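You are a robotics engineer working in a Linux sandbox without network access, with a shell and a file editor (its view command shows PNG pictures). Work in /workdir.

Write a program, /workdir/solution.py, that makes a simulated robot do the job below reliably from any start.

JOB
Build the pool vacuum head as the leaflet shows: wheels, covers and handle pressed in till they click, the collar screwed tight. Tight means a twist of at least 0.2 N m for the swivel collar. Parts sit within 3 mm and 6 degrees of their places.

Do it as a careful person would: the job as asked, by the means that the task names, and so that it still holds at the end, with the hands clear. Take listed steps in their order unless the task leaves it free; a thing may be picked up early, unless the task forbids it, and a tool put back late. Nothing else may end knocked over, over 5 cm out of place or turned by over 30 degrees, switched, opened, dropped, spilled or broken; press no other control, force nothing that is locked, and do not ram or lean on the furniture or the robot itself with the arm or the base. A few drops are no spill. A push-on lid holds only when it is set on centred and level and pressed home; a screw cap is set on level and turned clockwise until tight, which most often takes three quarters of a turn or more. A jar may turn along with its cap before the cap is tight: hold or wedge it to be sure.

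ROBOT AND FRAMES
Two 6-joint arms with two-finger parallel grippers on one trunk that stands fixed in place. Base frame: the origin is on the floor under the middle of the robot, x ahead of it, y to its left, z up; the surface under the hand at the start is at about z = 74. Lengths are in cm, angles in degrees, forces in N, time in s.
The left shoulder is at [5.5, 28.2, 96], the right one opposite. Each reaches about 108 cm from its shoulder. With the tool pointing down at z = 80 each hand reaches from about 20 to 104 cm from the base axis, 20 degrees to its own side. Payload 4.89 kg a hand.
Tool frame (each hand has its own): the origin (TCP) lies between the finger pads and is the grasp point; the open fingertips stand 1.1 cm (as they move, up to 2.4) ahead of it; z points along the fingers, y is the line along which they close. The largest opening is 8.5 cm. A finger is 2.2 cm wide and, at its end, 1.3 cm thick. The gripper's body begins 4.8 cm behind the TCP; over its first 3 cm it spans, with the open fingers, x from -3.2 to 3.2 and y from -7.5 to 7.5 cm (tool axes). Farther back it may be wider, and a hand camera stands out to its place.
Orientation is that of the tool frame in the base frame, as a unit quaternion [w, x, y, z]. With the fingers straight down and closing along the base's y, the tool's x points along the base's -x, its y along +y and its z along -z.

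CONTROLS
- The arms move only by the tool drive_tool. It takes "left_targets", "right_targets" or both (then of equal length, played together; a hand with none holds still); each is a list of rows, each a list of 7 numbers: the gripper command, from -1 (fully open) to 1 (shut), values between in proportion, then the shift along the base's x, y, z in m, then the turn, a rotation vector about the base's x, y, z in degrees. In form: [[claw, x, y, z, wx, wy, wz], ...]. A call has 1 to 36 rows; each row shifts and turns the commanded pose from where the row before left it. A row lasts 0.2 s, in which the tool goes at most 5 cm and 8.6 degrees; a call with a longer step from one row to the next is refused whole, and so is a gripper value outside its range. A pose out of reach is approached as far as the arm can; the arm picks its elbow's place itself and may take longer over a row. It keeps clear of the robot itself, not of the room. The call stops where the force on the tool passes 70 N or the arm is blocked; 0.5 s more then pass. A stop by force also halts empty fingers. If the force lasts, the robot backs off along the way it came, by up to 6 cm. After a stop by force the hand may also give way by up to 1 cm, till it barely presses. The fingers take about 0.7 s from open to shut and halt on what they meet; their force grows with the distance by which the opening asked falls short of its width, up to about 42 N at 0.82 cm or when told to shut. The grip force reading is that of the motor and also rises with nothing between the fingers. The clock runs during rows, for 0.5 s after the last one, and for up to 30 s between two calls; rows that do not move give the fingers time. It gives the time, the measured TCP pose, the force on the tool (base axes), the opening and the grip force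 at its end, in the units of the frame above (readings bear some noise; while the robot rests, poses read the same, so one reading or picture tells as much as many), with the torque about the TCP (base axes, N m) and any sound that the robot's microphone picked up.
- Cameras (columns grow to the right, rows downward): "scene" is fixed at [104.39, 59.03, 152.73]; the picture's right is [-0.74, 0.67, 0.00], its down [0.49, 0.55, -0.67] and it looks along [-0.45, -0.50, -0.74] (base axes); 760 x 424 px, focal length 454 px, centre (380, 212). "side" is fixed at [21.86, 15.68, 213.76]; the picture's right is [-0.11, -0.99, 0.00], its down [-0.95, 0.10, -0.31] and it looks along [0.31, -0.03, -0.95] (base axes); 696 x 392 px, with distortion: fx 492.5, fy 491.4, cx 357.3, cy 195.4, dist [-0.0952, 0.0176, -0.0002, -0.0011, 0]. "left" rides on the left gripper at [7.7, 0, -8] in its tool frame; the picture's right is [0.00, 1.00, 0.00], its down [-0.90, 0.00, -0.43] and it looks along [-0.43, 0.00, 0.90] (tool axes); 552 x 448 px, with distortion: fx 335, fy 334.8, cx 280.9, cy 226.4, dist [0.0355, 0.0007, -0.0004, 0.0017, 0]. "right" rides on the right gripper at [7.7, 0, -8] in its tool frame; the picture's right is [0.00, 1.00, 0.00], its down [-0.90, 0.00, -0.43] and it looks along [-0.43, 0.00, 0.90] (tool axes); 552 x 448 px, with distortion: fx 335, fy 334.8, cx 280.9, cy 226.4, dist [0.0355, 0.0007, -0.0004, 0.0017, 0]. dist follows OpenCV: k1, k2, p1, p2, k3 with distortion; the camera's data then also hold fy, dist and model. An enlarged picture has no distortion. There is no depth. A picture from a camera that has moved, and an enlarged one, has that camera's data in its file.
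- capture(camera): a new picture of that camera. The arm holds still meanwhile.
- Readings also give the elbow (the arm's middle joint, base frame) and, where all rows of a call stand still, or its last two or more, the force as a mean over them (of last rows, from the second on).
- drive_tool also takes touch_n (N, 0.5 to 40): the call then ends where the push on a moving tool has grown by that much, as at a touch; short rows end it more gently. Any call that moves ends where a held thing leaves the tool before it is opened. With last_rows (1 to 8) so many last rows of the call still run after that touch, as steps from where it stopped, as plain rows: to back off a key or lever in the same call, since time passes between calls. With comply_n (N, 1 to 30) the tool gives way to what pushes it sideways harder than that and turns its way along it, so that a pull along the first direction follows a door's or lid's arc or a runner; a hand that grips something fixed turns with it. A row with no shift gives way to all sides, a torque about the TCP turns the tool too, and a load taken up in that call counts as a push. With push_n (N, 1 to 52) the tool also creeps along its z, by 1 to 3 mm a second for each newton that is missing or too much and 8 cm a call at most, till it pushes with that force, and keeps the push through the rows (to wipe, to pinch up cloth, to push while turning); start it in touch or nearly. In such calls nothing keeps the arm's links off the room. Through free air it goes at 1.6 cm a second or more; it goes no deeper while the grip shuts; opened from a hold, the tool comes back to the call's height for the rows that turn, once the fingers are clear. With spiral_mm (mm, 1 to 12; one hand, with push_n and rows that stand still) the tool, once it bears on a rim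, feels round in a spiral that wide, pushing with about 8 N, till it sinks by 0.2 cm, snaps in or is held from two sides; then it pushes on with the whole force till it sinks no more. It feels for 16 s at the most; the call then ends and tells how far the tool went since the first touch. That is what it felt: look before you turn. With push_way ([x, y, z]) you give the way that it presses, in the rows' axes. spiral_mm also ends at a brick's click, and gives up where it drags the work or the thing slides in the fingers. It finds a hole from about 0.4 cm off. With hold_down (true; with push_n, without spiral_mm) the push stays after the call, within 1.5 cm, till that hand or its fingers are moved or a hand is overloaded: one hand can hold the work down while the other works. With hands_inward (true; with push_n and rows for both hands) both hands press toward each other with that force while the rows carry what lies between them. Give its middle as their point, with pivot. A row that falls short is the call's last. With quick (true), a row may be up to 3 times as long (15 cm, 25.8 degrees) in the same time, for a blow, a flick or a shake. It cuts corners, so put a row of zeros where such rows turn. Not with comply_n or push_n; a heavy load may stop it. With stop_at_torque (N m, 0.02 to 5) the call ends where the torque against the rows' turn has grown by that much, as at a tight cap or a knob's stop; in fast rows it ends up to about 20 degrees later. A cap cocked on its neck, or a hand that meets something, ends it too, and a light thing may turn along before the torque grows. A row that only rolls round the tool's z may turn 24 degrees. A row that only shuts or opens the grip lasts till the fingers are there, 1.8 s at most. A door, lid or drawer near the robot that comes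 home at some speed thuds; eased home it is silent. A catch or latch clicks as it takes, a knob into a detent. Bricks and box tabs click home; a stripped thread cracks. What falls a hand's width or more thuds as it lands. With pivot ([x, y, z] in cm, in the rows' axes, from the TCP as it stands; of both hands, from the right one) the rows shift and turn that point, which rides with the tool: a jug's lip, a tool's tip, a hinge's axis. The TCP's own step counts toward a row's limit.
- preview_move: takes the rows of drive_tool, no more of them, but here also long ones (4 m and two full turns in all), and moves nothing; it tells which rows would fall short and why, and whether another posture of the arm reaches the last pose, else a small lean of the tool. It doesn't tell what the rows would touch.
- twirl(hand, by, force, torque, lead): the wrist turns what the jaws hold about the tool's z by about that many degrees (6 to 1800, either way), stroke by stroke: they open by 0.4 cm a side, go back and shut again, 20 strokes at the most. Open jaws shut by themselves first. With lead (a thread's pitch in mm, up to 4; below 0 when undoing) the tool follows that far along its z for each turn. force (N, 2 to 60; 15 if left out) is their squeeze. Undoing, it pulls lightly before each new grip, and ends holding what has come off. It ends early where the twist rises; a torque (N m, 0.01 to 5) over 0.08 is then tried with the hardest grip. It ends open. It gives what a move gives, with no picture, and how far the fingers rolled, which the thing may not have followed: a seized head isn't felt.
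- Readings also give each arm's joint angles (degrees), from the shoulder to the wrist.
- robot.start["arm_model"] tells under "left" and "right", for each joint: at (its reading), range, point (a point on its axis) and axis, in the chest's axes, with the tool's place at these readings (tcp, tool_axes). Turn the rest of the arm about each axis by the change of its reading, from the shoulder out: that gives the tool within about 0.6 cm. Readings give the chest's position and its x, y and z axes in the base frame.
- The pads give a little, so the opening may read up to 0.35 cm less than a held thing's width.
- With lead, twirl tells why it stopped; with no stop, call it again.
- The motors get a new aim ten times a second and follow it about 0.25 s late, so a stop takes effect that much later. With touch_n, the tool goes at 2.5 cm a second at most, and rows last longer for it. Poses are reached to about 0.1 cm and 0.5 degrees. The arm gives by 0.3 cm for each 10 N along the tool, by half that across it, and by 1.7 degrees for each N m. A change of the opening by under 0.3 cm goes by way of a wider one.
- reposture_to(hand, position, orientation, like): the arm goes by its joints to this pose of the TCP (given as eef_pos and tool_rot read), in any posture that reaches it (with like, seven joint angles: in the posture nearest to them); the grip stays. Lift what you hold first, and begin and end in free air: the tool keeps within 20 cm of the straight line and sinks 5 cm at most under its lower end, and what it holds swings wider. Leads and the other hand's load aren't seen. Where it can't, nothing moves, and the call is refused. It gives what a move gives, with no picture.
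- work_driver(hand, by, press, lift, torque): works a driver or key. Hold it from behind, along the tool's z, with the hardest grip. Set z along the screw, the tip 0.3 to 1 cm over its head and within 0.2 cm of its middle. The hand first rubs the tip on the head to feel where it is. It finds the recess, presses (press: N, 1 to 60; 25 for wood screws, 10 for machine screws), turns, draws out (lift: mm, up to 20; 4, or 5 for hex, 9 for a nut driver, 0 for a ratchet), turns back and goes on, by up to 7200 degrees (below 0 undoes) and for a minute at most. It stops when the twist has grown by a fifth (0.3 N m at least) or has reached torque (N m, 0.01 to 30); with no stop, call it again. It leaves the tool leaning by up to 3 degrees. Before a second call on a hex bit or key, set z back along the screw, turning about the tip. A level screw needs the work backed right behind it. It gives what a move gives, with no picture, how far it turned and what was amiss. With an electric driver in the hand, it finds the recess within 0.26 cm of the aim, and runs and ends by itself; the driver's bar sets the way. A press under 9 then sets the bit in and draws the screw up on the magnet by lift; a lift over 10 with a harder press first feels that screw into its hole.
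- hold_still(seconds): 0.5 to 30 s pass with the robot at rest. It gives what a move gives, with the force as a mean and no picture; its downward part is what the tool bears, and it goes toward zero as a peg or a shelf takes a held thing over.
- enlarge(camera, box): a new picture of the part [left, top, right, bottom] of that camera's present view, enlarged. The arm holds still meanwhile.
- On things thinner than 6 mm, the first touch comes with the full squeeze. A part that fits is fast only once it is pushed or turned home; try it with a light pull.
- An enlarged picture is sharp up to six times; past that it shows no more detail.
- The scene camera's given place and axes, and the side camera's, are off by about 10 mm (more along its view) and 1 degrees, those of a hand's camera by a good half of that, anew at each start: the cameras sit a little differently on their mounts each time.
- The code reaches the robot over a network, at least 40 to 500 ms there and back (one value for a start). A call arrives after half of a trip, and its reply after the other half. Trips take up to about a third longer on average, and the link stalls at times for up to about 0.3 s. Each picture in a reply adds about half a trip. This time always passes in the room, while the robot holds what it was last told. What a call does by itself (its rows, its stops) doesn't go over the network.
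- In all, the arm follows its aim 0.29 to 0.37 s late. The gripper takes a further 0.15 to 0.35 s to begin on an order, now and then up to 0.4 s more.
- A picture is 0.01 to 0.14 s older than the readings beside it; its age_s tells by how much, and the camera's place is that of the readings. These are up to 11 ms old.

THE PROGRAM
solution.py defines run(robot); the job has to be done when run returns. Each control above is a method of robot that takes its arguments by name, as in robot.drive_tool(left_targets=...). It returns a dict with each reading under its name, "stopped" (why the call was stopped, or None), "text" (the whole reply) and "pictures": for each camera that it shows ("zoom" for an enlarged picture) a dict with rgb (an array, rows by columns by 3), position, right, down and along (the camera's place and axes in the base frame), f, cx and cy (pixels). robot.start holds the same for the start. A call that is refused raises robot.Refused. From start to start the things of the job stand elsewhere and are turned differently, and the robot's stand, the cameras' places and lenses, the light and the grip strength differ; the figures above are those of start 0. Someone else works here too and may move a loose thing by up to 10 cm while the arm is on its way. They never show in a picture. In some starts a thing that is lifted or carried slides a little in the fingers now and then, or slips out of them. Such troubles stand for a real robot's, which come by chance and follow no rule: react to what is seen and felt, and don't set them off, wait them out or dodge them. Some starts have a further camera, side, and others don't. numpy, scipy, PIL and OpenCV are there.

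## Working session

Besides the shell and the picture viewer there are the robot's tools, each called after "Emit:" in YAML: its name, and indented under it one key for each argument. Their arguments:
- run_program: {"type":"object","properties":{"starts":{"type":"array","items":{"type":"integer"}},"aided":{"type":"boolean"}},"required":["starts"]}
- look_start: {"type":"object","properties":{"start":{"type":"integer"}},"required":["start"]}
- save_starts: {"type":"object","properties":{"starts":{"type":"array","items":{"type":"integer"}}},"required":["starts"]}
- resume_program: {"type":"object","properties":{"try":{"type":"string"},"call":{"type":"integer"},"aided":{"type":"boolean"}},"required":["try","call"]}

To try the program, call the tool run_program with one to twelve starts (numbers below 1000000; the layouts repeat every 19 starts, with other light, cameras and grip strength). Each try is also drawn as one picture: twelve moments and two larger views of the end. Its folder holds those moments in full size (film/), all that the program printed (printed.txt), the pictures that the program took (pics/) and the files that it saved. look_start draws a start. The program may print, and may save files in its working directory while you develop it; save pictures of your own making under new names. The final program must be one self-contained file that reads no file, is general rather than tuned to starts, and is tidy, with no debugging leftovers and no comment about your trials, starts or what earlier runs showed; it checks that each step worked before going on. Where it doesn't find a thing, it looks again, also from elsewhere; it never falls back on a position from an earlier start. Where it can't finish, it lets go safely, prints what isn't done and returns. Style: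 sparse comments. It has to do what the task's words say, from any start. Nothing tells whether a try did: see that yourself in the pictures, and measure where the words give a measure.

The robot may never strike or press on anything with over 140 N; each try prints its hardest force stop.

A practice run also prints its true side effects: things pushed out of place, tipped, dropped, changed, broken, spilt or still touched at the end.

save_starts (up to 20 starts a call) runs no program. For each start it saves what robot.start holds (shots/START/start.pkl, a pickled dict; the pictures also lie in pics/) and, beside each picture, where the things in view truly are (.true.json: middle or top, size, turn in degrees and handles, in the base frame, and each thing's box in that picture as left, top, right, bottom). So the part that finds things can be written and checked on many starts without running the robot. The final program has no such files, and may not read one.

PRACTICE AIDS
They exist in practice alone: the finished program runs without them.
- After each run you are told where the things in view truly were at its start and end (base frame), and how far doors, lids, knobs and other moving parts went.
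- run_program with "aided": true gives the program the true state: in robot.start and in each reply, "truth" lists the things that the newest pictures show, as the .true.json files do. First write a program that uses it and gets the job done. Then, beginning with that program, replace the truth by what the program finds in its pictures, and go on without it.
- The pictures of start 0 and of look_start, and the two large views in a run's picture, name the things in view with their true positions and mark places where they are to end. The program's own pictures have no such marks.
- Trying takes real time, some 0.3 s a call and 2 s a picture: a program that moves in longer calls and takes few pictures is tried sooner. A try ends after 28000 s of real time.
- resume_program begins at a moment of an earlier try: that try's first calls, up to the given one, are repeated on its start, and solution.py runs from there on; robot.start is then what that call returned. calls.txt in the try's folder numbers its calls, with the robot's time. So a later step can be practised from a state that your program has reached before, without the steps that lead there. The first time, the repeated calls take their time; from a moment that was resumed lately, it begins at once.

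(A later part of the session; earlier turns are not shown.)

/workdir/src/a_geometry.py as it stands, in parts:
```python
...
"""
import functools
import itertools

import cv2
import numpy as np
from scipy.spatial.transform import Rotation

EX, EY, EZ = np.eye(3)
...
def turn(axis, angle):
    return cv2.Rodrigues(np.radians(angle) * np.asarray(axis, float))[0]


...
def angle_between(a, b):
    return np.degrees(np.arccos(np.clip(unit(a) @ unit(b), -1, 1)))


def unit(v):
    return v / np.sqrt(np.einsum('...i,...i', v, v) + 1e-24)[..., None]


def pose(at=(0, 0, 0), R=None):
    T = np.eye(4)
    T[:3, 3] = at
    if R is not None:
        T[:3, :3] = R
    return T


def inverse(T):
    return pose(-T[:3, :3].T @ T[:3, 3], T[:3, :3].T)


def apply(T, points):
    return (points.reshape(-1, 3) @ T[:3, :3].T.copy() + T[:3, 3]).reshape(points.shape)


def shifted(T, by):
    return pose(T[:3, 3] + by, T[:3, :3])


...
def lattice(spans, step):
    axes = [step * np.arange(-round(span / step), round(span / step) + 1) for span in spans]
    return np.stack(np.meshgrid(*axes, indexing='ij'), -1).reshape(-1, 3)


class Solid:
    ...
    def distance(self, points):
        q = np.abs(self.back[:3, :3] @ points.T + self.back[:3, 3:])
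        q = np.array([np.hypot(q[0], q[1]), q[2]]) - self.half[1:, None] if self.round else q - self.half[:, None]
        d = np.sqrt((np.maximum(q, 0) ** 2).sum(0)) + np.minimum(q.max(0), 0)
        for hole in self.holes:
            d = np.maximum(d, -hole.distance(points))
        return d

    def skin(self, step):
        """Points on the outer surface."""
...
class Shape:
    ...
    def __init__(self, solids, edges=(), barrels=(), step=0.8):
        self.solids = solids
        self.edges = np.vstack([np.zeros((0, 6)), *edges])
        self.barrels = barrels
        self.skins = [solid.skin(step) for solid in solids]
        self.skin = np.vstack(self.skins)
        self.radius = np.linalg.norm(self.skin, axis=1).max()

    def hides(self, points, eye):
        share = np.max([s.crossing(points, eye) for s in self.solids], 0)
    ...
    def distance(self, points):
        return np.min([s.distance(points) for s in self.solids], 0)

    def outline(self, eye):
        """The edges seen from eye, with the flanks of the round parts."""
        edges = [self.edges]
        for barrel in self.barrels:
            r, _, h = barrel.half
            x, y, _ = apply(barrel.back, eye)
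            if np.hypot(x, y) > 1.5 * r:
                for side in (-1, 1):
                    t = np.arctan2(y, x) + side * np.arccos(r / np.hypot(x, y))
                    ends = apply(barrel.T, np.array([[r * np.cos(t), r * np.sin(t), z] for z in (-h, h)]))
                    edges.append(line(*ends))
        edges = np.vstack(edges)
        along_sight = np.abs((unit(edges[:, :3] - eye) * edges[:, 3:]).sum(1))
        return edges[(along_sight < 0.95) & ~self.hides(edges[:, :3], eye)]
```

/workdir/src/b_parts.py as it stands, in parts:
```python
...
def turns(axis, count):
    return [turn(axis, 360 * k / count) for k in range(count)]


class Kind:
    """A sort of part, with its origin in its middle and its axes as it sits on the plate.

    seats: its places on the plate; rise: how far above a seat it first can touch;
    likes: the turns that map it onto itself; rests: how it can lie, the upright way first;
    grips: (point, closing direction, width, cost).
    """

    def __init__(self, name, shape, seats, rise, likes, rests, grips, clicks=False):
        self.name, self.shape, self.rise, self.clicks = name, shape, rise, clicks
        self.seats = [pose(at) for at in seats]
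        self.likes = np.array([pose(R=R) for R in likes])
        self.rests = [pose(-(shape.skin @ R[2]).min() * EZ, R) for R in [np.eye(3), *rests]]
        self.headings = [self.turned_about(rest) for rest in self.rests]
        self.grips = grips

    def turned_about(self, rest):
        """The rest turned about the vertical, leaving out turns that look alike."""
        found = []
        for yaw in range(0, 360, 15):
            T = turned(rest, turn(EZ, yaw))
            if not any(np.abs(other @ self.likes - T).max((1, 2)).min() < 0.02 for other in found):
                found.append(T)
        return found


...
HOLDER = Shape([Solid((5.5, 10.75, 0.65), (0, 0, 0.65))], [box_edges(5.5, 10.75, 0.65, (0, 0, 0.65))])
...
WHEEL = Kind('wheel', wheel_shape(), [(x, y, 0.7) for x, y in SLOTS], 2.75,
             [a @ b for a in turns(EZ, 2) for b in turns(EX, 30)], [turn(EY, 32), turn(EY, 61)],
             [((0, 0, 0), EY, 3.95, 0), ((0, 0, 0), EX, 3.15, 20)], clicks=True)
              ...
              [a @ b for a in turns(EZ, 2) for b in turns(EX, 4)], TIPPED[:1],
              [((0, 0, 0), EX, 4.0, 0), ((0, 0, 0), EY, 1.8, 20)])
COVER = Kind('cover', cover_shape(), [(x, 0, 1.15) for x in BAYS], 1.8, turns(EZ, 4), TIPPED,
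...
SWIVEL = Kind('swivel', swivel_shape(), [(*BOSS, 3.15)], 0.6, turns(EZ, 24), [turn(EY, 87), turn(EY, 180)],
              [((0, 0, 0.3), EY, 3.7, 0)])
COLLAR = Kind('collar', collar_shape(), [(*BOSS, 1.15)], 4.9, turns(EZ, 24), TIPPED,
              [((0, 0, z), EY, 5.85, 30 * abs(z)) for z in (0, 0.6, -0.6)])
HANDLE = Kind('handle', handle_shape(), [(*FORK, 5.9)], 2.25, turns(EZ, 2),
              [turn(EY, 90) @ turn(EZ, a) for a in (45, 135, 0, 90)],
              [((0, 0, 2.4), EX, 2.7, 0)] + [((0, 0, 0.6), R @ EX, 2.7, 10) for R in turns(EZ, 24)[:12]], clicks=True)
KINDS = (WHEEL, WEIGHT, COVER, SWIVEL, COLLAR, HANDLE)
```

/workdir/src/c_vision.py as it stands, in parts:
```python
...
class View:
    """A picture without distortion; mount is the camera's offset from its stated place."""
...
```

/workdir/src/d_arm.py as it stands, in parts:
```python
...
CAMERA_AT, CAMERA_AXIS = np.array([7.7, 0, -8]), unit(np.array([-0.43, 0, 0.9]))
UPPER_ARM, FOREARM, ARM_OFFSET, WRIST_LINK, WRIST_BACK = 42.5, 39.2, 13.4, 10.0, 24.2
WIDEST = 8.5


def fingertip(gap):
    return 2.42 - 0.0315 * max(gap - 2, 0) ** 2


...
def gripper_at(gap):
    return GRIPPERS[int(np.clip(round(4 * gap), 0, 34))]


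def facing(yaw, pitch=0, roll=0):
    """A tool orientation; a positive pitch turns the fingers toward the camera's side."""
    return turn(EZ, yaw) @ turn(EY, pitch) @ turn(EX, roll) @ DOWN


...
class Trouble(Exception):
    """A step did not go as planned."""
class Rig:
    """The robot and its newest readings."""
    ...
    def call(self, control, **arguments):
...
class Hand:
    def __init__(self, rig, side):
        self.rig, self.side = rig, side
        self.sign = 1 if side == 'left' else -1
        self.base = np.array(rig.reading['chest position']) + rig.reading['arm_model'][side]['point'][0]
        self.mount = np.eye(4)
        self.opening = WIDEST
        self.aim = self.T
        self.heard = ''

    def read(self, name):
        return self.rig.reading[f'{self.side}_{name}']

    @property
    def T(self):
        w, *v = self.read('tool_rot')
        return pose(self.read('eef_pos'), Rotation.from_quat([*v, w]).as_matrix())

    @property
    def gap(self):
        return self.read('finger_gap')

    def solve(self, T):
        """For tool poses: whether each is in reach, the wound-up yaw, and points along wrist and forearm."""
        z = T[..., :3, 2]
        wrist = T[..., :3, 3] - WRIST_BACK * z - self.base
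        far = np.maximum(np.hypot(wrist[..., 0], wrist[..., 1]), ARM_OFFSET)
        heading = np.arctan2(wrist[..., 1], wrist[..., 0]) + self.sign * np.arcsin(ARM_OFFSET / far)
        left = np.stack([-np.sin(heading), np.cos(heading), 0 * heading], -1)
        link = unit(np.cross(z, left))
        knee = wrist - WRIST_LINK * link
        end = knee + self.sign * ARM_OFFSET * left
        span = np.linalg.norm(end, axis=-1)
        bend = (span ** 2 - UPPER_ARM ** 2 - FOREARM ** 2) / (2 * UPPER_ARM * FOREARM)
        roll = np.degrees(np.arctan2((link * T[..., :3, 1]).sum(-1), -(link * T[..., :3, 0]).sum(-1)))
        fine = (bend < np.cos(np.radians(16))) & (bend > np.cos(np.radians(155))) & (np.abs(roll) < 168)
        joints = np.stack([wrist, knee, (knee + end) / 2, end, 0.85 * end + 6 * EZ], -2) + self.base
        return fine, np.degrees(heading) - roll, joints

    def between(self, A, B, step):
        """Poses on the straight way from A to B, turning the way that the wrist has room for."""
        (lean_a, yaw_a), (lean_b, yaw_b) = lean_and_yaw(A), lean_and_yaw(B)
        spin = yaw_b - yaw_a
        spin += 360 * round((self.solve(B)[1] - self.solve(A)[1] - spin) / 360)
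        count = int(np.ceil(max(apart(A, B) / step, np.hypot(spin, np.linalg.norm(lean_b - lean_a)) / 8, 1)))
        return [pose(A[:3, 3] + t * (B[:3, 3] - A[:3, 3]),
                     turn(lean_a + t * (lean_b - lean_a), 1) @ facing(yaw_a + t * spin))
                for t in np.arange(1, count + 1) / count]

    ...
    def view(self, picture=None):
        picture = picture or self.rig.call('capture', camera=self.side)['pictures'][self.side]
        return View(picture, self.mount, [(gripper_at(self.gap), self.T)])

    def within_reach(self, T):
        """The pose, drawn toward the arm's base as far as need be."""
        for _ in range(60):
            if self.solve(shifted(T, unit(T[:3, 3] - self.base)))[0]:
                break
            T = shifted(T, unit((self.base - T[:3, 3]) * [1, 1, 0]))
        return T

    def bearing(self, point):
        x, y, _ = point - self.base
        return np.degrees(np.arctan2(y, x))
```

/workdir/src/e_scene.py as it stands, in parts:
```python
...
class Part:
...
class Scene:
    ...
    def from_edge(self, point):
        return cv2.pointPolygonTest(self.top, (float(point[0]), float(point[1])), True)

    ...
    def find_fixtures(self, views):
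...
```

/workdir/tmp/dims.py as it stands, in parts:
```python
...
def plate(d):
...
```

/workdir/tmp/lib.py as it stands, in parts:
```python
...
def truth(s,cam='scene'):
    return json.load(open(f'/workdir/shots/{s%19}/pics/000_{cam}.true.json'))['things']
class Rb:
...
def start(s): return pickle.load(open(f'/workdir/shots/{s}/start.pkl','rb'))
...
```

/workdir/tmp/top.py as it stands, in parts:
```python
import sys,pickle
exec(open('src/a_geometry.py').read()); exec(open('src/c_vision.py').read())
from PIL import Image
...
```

```bash
cd /workdir; python3 - <<'EOF'
s=open('src/a_geometry.py').read()
s=s.replace("import functools\nimport itertools\n","import functools\nfrom collections import namedtuple\n")
s=s.replace('''        self.radius = np.linalg.norm(self.skin, axis=1).max()
''','''        self.radius = np.linalg.norm(self.skin, axis=1).max()
        self.bounds = self.skin.min(0), self.skin.max(0)
''')
s=s.replace('''    def outline(self, eye):''','''    def lowest(self, T):
        return (T[..., 2, :3] @ self.skin.T).min(-1) + T[..., 2, 3]

    def room(self, T, obstacles):
        """The least gap, up to 2, to obstacles given as rows of point and padding."""
        points, pads = apply(inverse(T), obstacles[:, :3]), obstacles[:, 3]
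        near = np.maximum(self.bounds[0] - points, points - self.bounds[1]).T.max(0) < pads + 2
        return (self.distance(points[near]) - pads[near]).min(initial=2)

    def outline(self, eye):''')
open('src/a_geometry.py','w').write(s)

s=open('src/b_parts.py').read()
a=s.index('class Kind:'); b=s.index('    def turned_about')
s=s[:a]+'''class Kind:
    """A sort of part, with its origin in its middle and its axes as it sits on the plate.

    seats: its places on the plate; rise: how far above a seat it first can touch;
    likes: the turns that map it onto itself; rests: how it can lie other than upright;
    grips: (point, closing direction, width, cost); lean: how far the tool may lean when it is fitted.
    """

    def __init__(self, name, shape, seats, rise, likes, rests, grips, lean=12, clicks=False):
        self.name, self.shape, self.rise, self.grips, self.lean, self.clicks = name, shape, rise, grips, lean, clicks
        self.seats = [pose(at) for at in seats]
        self.likes = np.array([pose(R=R) for R in likes])
        self.rests = [pose(-shape.lowest(pose(R=R)) * EZ, R) for R in [np.eye(3), *rests]]
        self.headings = [self.turned_about(rest) for rest in self.rests]

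'''+s[b:]
s=s.replace("[((0, 0, 0), EX, 4.0, 0), ((0, 0, 0), EY, 1.8, 20)]","[((0, 0.3, 0), EX, 4.0, 0), ((0, 0, 0), EY, 1.8, 20)]")
s=s.replace("for z in (0, 0.6, -0.6)])\nHANDLE","for z in (0, 0.6, -0.6)], lean=2)\nHANDLE")
s=s.replace("for R in turns(EZ, 24)[:12]], clicks=True)","for R in turns(EZ, 24)[:12]],\n              lean=65, clicks=True)")
open('src/b_parts.py','w').write(s)

s=open('src/d_arm.py').read()
s=s.replace("WIDEST = 8.5\n","LONGEST, SHORTEST, MOST_ROLL, WIDEST = 80.9, 18.0, 170, 8.5\n\nPosture = namedtuple('Posture', 'spare roll wound joints')\n")
s=s.replace('"""For tool poses: whether each is in reach, the wound-up yaw, and points along wrist and forearm."""','"""For tool poses: the reach to spare, the last joint\'s roll, the wound-up yaw, points on wrist and forearm."""')
a=s.index("        bend = (span"); b=s.index("    def between(")
s=s[:a]+'''        roll = np.degrees(np.arctan2((link * T[..., :3, 1]).sum(-1), -(link * T[..., :3, 0]).sum(-1)))
        spare = np.where((span > SHORTEST) & (np.abs(roll) < MOST_ROLL), LONGEST - span, -np.inf)
        joints = np.stack([wrist, knee, (knee + end) / 2, end, 0.85 * end + 2 * EZ], -2) + self.base
        return Posture(spare, roll, np.degrees(heading) - roll, joints)

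'''+s[b:]
s=s.replace("(self.solve(B)[1] - self.solve(A)[1] - spin)","(self.solve(B).wound - self.solve(A).wound - spin)")
s=s.replace('''        for _ in range(60):
            if self.solve(shifted(T, unit(T[:3, 3] - self.base)))[0]:
                break
            T = shifted(T, unit((self.base - T[:3, 3]) * [1, 1, 0]))
''','''        while -np.inf < (spare := self.solve(T).spare) < 0.1 and np.linalg.norm((self.base - T[:3, 3])[:2]) > 40:
            T = shifted(T, (0.2 - spare) * unit((self.base - T[:3, 3]) * [1, 1, 0]))
''')
s=s.replace("UPPER_ARM, FOREARM, ARM_OFFSET, WRIST_LINK, WRIST_BACK = 42.5, 39.2, 13.4, 10.0, 24.2","ARM_OFFSET, WRIST_LINK, WRIST_BACK = 13.4, 10.0, 24.2")
s=s.replace('''        return View(picture, self.mount, [(gripper_at(self.gap), self.T)])
''','''        return View(picture, self.mount, [(gripper_at(self.gap), self.T)])

    def close_up(self, point):
        """An enlarged view round the point."""
        camera = self.rig.robot.start['pictures'][self.side]
        x, y, z = apply(inverse(self.T), point) - CAMERA_AT
        ahead, down = (x, y, z) @ CAMERA_AXIS, (x, y, z) @ np.cross(CAMERA_AXIS, EY)
        size = np.array(camera['rgb'].shape[1::-1])
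        middle = camera['f'] * np.array([y, down]) / ahead + [camera['cx'], camera['cy']]
        corner = np.clip(middle - 0.3 * size, 0, 0.4 * size)
        box = [int(value) for value in (*corner, *(corner + 0.6 * size))]
        return self.view(self.rig.call('enlarge', camera=self.side, box=box)['pictures']['zoom'])
''')
s=s.replace("        self.heard = ''\n","        self.heard = ''\n        self.part, self.width = None, 0\n")
s=s.replace('''    def solve(self, T):''','''    @property
    def holds(self):
        return self.part is not None and self.width - 0.7 < self.gap < self.width + 0.4

    def solve(self, T):''')
open('src/d_arm.py','w').write(s)
EOF
cat > src/f_plan.py <<'EOF'


# ---------------------------------------------------------------- planning

DEPTHS = ((1.2, 0), (0.85, 1), (0.55, 2), (0.33, 4), (0.1, 8))
MOST_LEAN, LIFT, RELEASE = 65, 8.0, 0.9

Grasps = namedtuple('Grasps', 'poses widths costs')
Plan = namedtuple('Plan', 'cost hand part grasp width target')


@functools.cache
def grasps(kind):
    """Tool poses in the part's frame at which only the pads touch it."""
    found = []
    for point, closing, width, cost in kind.grips:
        for R in turns(closing, 36):
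            ahead = -R[:, 2]
            for depth, shallow in DEPTHS[:4] if kind in (WHEEL, SWIVEL, HANDLE) else DEPTHS:
                G = pose(point + (depth - fingertip(width)) * ahead, np.c_[np.cross(closing, ahead), closing, ahead])
                found.append((G, width, cost + shallow))
    return Grasps(*map(np.array, zip(*found)))


def lean_of(T):
    return np.degrees(np.arccos(np.clip(-T[..., 2, 2], -1, 1)))


class Planner:
    """Chooses grasps and ways for one hand that keep clear of everything but the given part."""

    def __init__(self, scene, hand, part=None):
        self.scene, self.hand, self.part = scene, hand, part
        self.obstacles = scene.obstacles(but=part)
        self.movable = self.obstacles[self.obstacles[:, 3] > 0.2]
        self.wound = hand.solve(hand.T).wound

    def costs(self, poses, most_lean=MOST_LEAN):
        """What each tool pose costs in lean, stretch and turning; infinite where it is out of reach."""
        costs, lean = np.full(poses.shape[:-2], np.inf), lean_of(poses)
        chosen = lean <= most_lean
        low, high = (self.hand.solve(poses[chosen] + np.outer([0, 0, z, 0], [0, 0, 0, 1])) for z in (0, LIFT))
        spare = np.minimum(low.spare, high.spare)
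        cost = 0.4 * lean[chosen] + 0.015 * np.abs(low.wound - self.wound) + 3 * np.clip(2 - spare, 0, 2)
        fine = (spare > 0.3) & (np.abs(low.roll) < 160) & (low.joints[..., 2].min(-1) > self.scene.table + 8)
        costs[chosen] = np.where(fine, cost, np.inf)
        return costs

    def arm_clear(self, T):
        posture = self.hand.solve(T)
        tall = self.obstacles[self.obstacles[:, 2] > posture.joints[:, 2].min() - 9]
        gaps = np.linalg.norm(tall[:, None, :3] - posture.joints, axis=2) - tall[:, 3:]
        return posture.spare > 0 and gaps.min(initial=9) > 6.5

    def crowding(self, T, width, margin=0.24):
        """The cost of having the fingers at T and coming from above; infinite where something is in the way."""
        shut, opened = gripper_at(width), gripper_at(width + RELEASE)
        if shut.lowest(T) < self.scene.table + margin + 0.1 or shut.room(T, self.obstacles) < margin:
            return np.inf
        above = [shifted(T, z * EZ) for z in (0, 1.5, 4, LIFT)]
        if any(opened.room(U, self.obstacles) < margin for U in above) or not self.arm_clear(T):
            return np.inf
        return 5 * (2 - opened.room(T, self.movable))

    def cheapest(self, poses, costs, width, limit=np.inf):
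        best = limit, None
        for k in np.argsort(costs)[:30]:
            if costs[k] >= best[0]:
                break
            cost = costs[k] + self.crowding(poses[k], width)
            if cost < best[0]:
                best = cost, k
        return best

    def placing(self, kind, G, width, goal, limit=np.inf):
        """The cheapest of a goal's poses for a part held by the grasp G: (cost, the part's pose)."""
        turned_parts = (goal.rests[:, None] @ kind.likes).reshape(-1, 4, 4)
        upright = lean_of(turned_parts @ G) <= goal.most_lean
        targets = (goal.frames[:, None] @ turned_parts[upright]).reshape(-1, 4, 4)
        extra = goal.frame_costs[:, None] + np.repeat(goal.rest_costs, len(kind.likes))[upright]
        costs = self.costs(targets @ G) + extra.ravel() + goal.lean_cost * lean_of(targets @ G)
        cost, k = self.cheapest(targets @ G, costs, width, limit)
        return cost, None if k is None else targets[k]

    def plan(self, goal, limit=np.inf):
        """The cheapest way to take the part to the goal, if there is one under the limit."""
        kind, best = self.part.kind, None
        options = grasps(kind)
        picks = self.part.T @ kind.likes @ options.poses[:, None]
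        pick_costs = self.costs(picks)
        leans = lean_of(goal.rests[:, None, None] @ kind.likes[:, None] @ options.poses).min(1)
        place_bounds = np.where(leans <= goal.most_lean, (0.4 + goal.lean_cost) * leans, np.inf)
        place_bounds = (place_bounds + goal.rest_costs[:, None]).min(0) + goal.frame_costs.min()
        bounds = options.costs + pick_costs.min(1) + place_bounds
        for g in np.argsort(bounds)[:150]:
            if bounds[g] >= limit - 2:
                break
            G, width, cost = (column[g] for column in options)
            if gripper_at(width + 0.75).distance(apply(inverse(G), kind.shape.skin)).min() < 0.25:
                continue
            pick_cost, k = self.cheapest(picks[g], pick_costs[g], width, limit - cost - place_bounds[g])
            if k is None:
                continue
            place_cost, target = self.placing(kind, G, width, goal, limit - cost - pick_cost)
            if target is not None:
                limit = cost + pick_cost + place_cost
                best = Plan(limit, self.hand, self.part, kind.likes[k] @ G, width, target @ inverse(kind.likes[k]))
        return best

    def route(self, goal):
        """Poses that raise the hand, take it over everything as low as is safe, and lower it to the goal."""
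        hand, table = self.hand, self.scene.table
        bodies = [(gripper_at(max(hand.opening, hand.gap)), np.eye(4))]
        bodies += [(hand.part.kind.shape, hand.part.T)] if hand.part else []
        step = 3.5 if hand.part else 4.8

        def above_table(T):
            return min(shape.lowest(T @ H) for shape, H in bodies) - table

        def raised(T, height):
            return hand.within_reach(shifted(T, max(height - above_table(T), 0) * EZ))

        def clear(T):
            room = min(shape.room(T @ H, self.obstacles) for shape, H in bodies)
            return room > 1.2 and above_table(T) > 3 and self.arm_clear(T)

        near_side = self.scene.plate[:3, 3] - 8 * EX
        for hubs in ([], [pose(near_side, facing(hand.bearing(near_side)))]):
            for height in (6, 8.5, 14, 22, 33)[0 if hand.part else 2:]:
                stops = [hand.aim] + [raised(T, height) for T in (hand.aim, *hubs, goal)] + [goal]
                legs = [hand.between(A, B, step) for A, B in zip(stops, stops[1:]) if not np.allclose(A, B) or A is stops[1]]
                across = [T for A, B in zip(stops[1:-2], stops[2:-1]) for T in hand.between(A, B, step)]
                if all(clear(T) for T in across):
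                    return [T for leg in legs for T in leg]
        raise Trouble('there is no clear way')


Goal = namedtuple('Goal', 'frames frame_costs rests rest_costs most_lean lean_cost')


def seat_goal(scene, seat, most_lean):
    return Goal(scene.plate[None], np.zeros(1), seat[None], np.zeros(1), most_lean, 0.6)


def table_goal(scene, part, near, fitter):
    """Free spots on the table, best where the fitting hand reaches and the part stands upright."""
    kind, spots = part.kind, []
    obstacles = scene.obstacles(but=part)
    tree = cKDTree(obstacles[obstacles[:, 2] < scene.table + 13, :2])
    for spot in np.array([*scene.plate[:2, 3], scene.table]) + lattice((39, 54, 0), 3):
        room = min(tree.query(spot[:2])[0], scene.from_edge(spot) - 1) - kind.shape.radius
        if room > 1:
            too_far = max(np.linalg.norm((spot - fitter.base)[:2]) - 84, 0)
            spots.append((3 * too_far + 3 * max(5 - room, 0) + 0.1 * np.linalg.norm(spot - near), spot))
    if not spots:
        raise Trouble('there is no free spot on the table')
    chosen = []
    for cost, spot in sorted(spots, key=lambda item: item[0]):
        if len(chosen) < 24 and all(np.linalg.norm(spot - other) > 5 + len(chosen) / 2 for _, other in chosen):
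            chosen.append((cost, spot))
    frames = [pose(spot, R) for _, spot in chosen for R in turns(EZ, 12)]
    rests = np.array(kind.rests[::2] if kind is WHEEL else kind.rests)
    rest_costs = np.array([angle_between(rest[:3, 2], EZ) for rest in rests])
    return Goal(np.array(frames), np.repeat([cost for cost, _ in chosen], 12), rests, rest_costs, MOST_LEAN, 0)
EOF
sed -i 's/^from scipy.spatial.transform import Rotation/from scipy.spatial import cKDTree\nfrom scipy.spatial.transform import Rotation/' src/a_geometry.py
cat > tmp/t_plan.py <<'EOF'
exec(open('tmp/lib.py').read())
def scene_of(s,extra=None):
    rb=Rb(); rb.start=start(s); rig=Rig(rb); H=[Hand(rig,x) for x in('left','right')]
    th={tuple(t['centre']):t for c in('scene','left','right','side') if os.path.exists(f'shots/{s}/pics/000_{c}.true.json') for t in truth(s,c)}.values()
    sc=Scene(); K={k.name:k for k in KINDS}
    for t in th:
        n=t['name'].split()[-1]; R=turn(EZ,t['yaw'])
        if n=='plate': sc.plate=pose([*t['centre'][:2],75.4],R)
        elif n=='holder': sc.fixtures.append((HOLDER,pose([*t['centre'][:2],74],R),.1))
        elif n in K: sc.loose.append(Part(K[n],pose(t['centre'],R@(turn(EY,61 if t['tilt']>50 else 45) if t['tilt']>20 else np.eye(3)))))
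    vs=[h.view(rb.start['pictures'][h.side]) for h in H]+[View(rb.start['pictures'][c],np.eye(4)) for c in ('scene','side') if c in rb.start['pictures']]
    sc.fixtures=[]; sc.find_fixtures(vs)
    return sc,H
def say(p): return f"{p.hand.side[0]} c{p.cost:.0f} w{p.width} lean {lean_of(p.part.T@p.grasp):.0f}/{lean_of(p.target@p.grasp):.0f}"
if __name__=='__main__':
  DEBUG=lambda *a:0
  for s in map(int,sys.argv[1:]):
    sc,H=scene_of(s); t=time.time(); out=f'{s}: '+str(len(sc.loose))+' '+str(len(sc.fixtures))
    for kind in KINDS:
        ps=[p for p in sc.loose if p.kind is kind]
        if not ps: continue
        mid=np.mean([p.T[:3,3] for p in ps],0)
        for seat in sorted(kind.seats,key=lambda S:-np.linalg.norm((sc.plate@S)[:3,3]-mid)):
          for it in range(4):
            ps=[p for p in sc.loose if p.kind is kind]; best=None
            if not ps: break
            for p in ps:
                for h in H: best=Planner(sc,h,p).plan(seat_goal(sc,seat,kind.lean),best.cost if best else np.inf) or best
            if best:
                out+=f' | {kind.name} '+say(best); sc.loose.remove(best.part); sc.fitted.append(Part(kind,seat)); break
            fitter=min(H,key=lambda h:np.linalg.norm(h.base-(sc.plate@seat)[:3,3]))
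            for p in ps:
                g=table_goal(sc,p,p.T[:3,3],fitter)
                for h in H: best=Planner(sc,h,p).plan(g,best.cost if best else np.inf) or best
            if not best: out+=f' | {kind.name} NOPLAN'; break
            out+=f' | RELAY {kind.name} {best.part.T[:2,3].round()}->{best.target[:3,3].round(1)} '+say(best); best.part.T=best.target
    print(out,f'{time.time()-t:.1f}s')
EOF
python3 tmp/t_plan.py 0 5 6 18
```

```text
0: 13 2 | wheel l c6 w3.95 lean 0/0 | wheel l c6 w3.95 lean 0/0 | wheel l c16 w3.95 lean 0/0 | wheel r c13 w3.95 lean 0/0 | weight l c5 w4.0 lean 0/0 | weight l c8 w4.0 lean 0/0 | weight r c5 w4.0 lean 0/0 | weight l c9 w4.0 lean 0/0 | cover l c2 w5.6 lean 0/0 | cover r c2 w5.6 lean 0/0 | swivel l c0 w3.7 lean 0/0 | collar l c4 w5.85 lean 0/0 | handle l c0 w2.7 lean 0/0 6.8s
5: 13 2 | wheel r c6 w3.95 lean 0/0 | wheel r c6 w3.95 lean 0/0 | wheel l c6 w3.95 lean 0/0 | wheel r c11 w3.95 lean 12/0 | weight r c5 w4.0 lean 0/0 | weight l c8 w4.0 lean 0/0 | weight r c5 w4.0 lean 0/0 | weight r c14 w4.0 lean 0/0 | cover r c2 w5.6 lean 0/0 | cover r c11 w5.6 lean 0/0 | swivel r c18 w3.7 lean 10/10 | collar r c4 w5.85 lean 0/0 | handle r c1 w2.7 lean 0/0 7.7s
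6: 13 2 | wheel r c5 w3.95 lean 0/0 | wheel r c8 w3.95 lean 0/0 | wheel l c22 w3.95 lean 24/0 | wheel l c31 w3.95 lean 61/0 | weight r c5 w4.0 lean 0/0 | weight r c9 w4.0 lean 0/0 | weight r c7 w4.0 lean 0/0 | RELAY weight [101. -36.]->[ 87.7 -45.7  74.9] r c23 w4.0 lean 20/20 | weight r c8 w4.0 lean 0/0 | cover r c3 w5.6 lean 0/0 | cover r c2 w5.6 lean 0/0 | swivel l c14 w3.7 lean 10/10 | RELAY collar [90. -3.]->[ 87.7 -30.7  74.9] r c15 w5.85 lean 10/10 | collar r c4 w5.85 lean 0/0 | handle l c0 w2.7 lean 0/0 4.7s
18: 13 2 | wheel l c11 w3.95 lean 0/0 | RELAY wheel [76. 35.]->[ 76.3 -25.3  76. ] l c35 w3.95 lean 0/24 | wheel r c10 w3.95 lean 0/0 | RELAY wheel [107.  28.]->[88.3 40.7 76. ] l c29 w3.95 lean 30/30 | wheel l c8 w3.95 lean 0/0 | RELAY wheel [73. 14.]->[73.3 40.7 76. ] l c37 w3.95 lean 23/50 | wheel l c6 w3.95 lean 0/0 | weight r c4 w4.0 lean 0/0 | weight r c11 w4.0 lean 0/0 | weight r c11 w4.0 lean 0/0 | weight r c9 w4.0 lean 0/0 | cover r c3 w5.6 lean 0/0 | cover r c16 w5.6 lean 10/10 | swivel NOPLAN | RELAY collar [95. -0.]->[ 88.3 -28.3  74.9] r c29 w5.85 lean 20/20 | collar r c4 w5.85 lean 0/0 | handle l c7 w2.7 lean 0/0 18.1s
```

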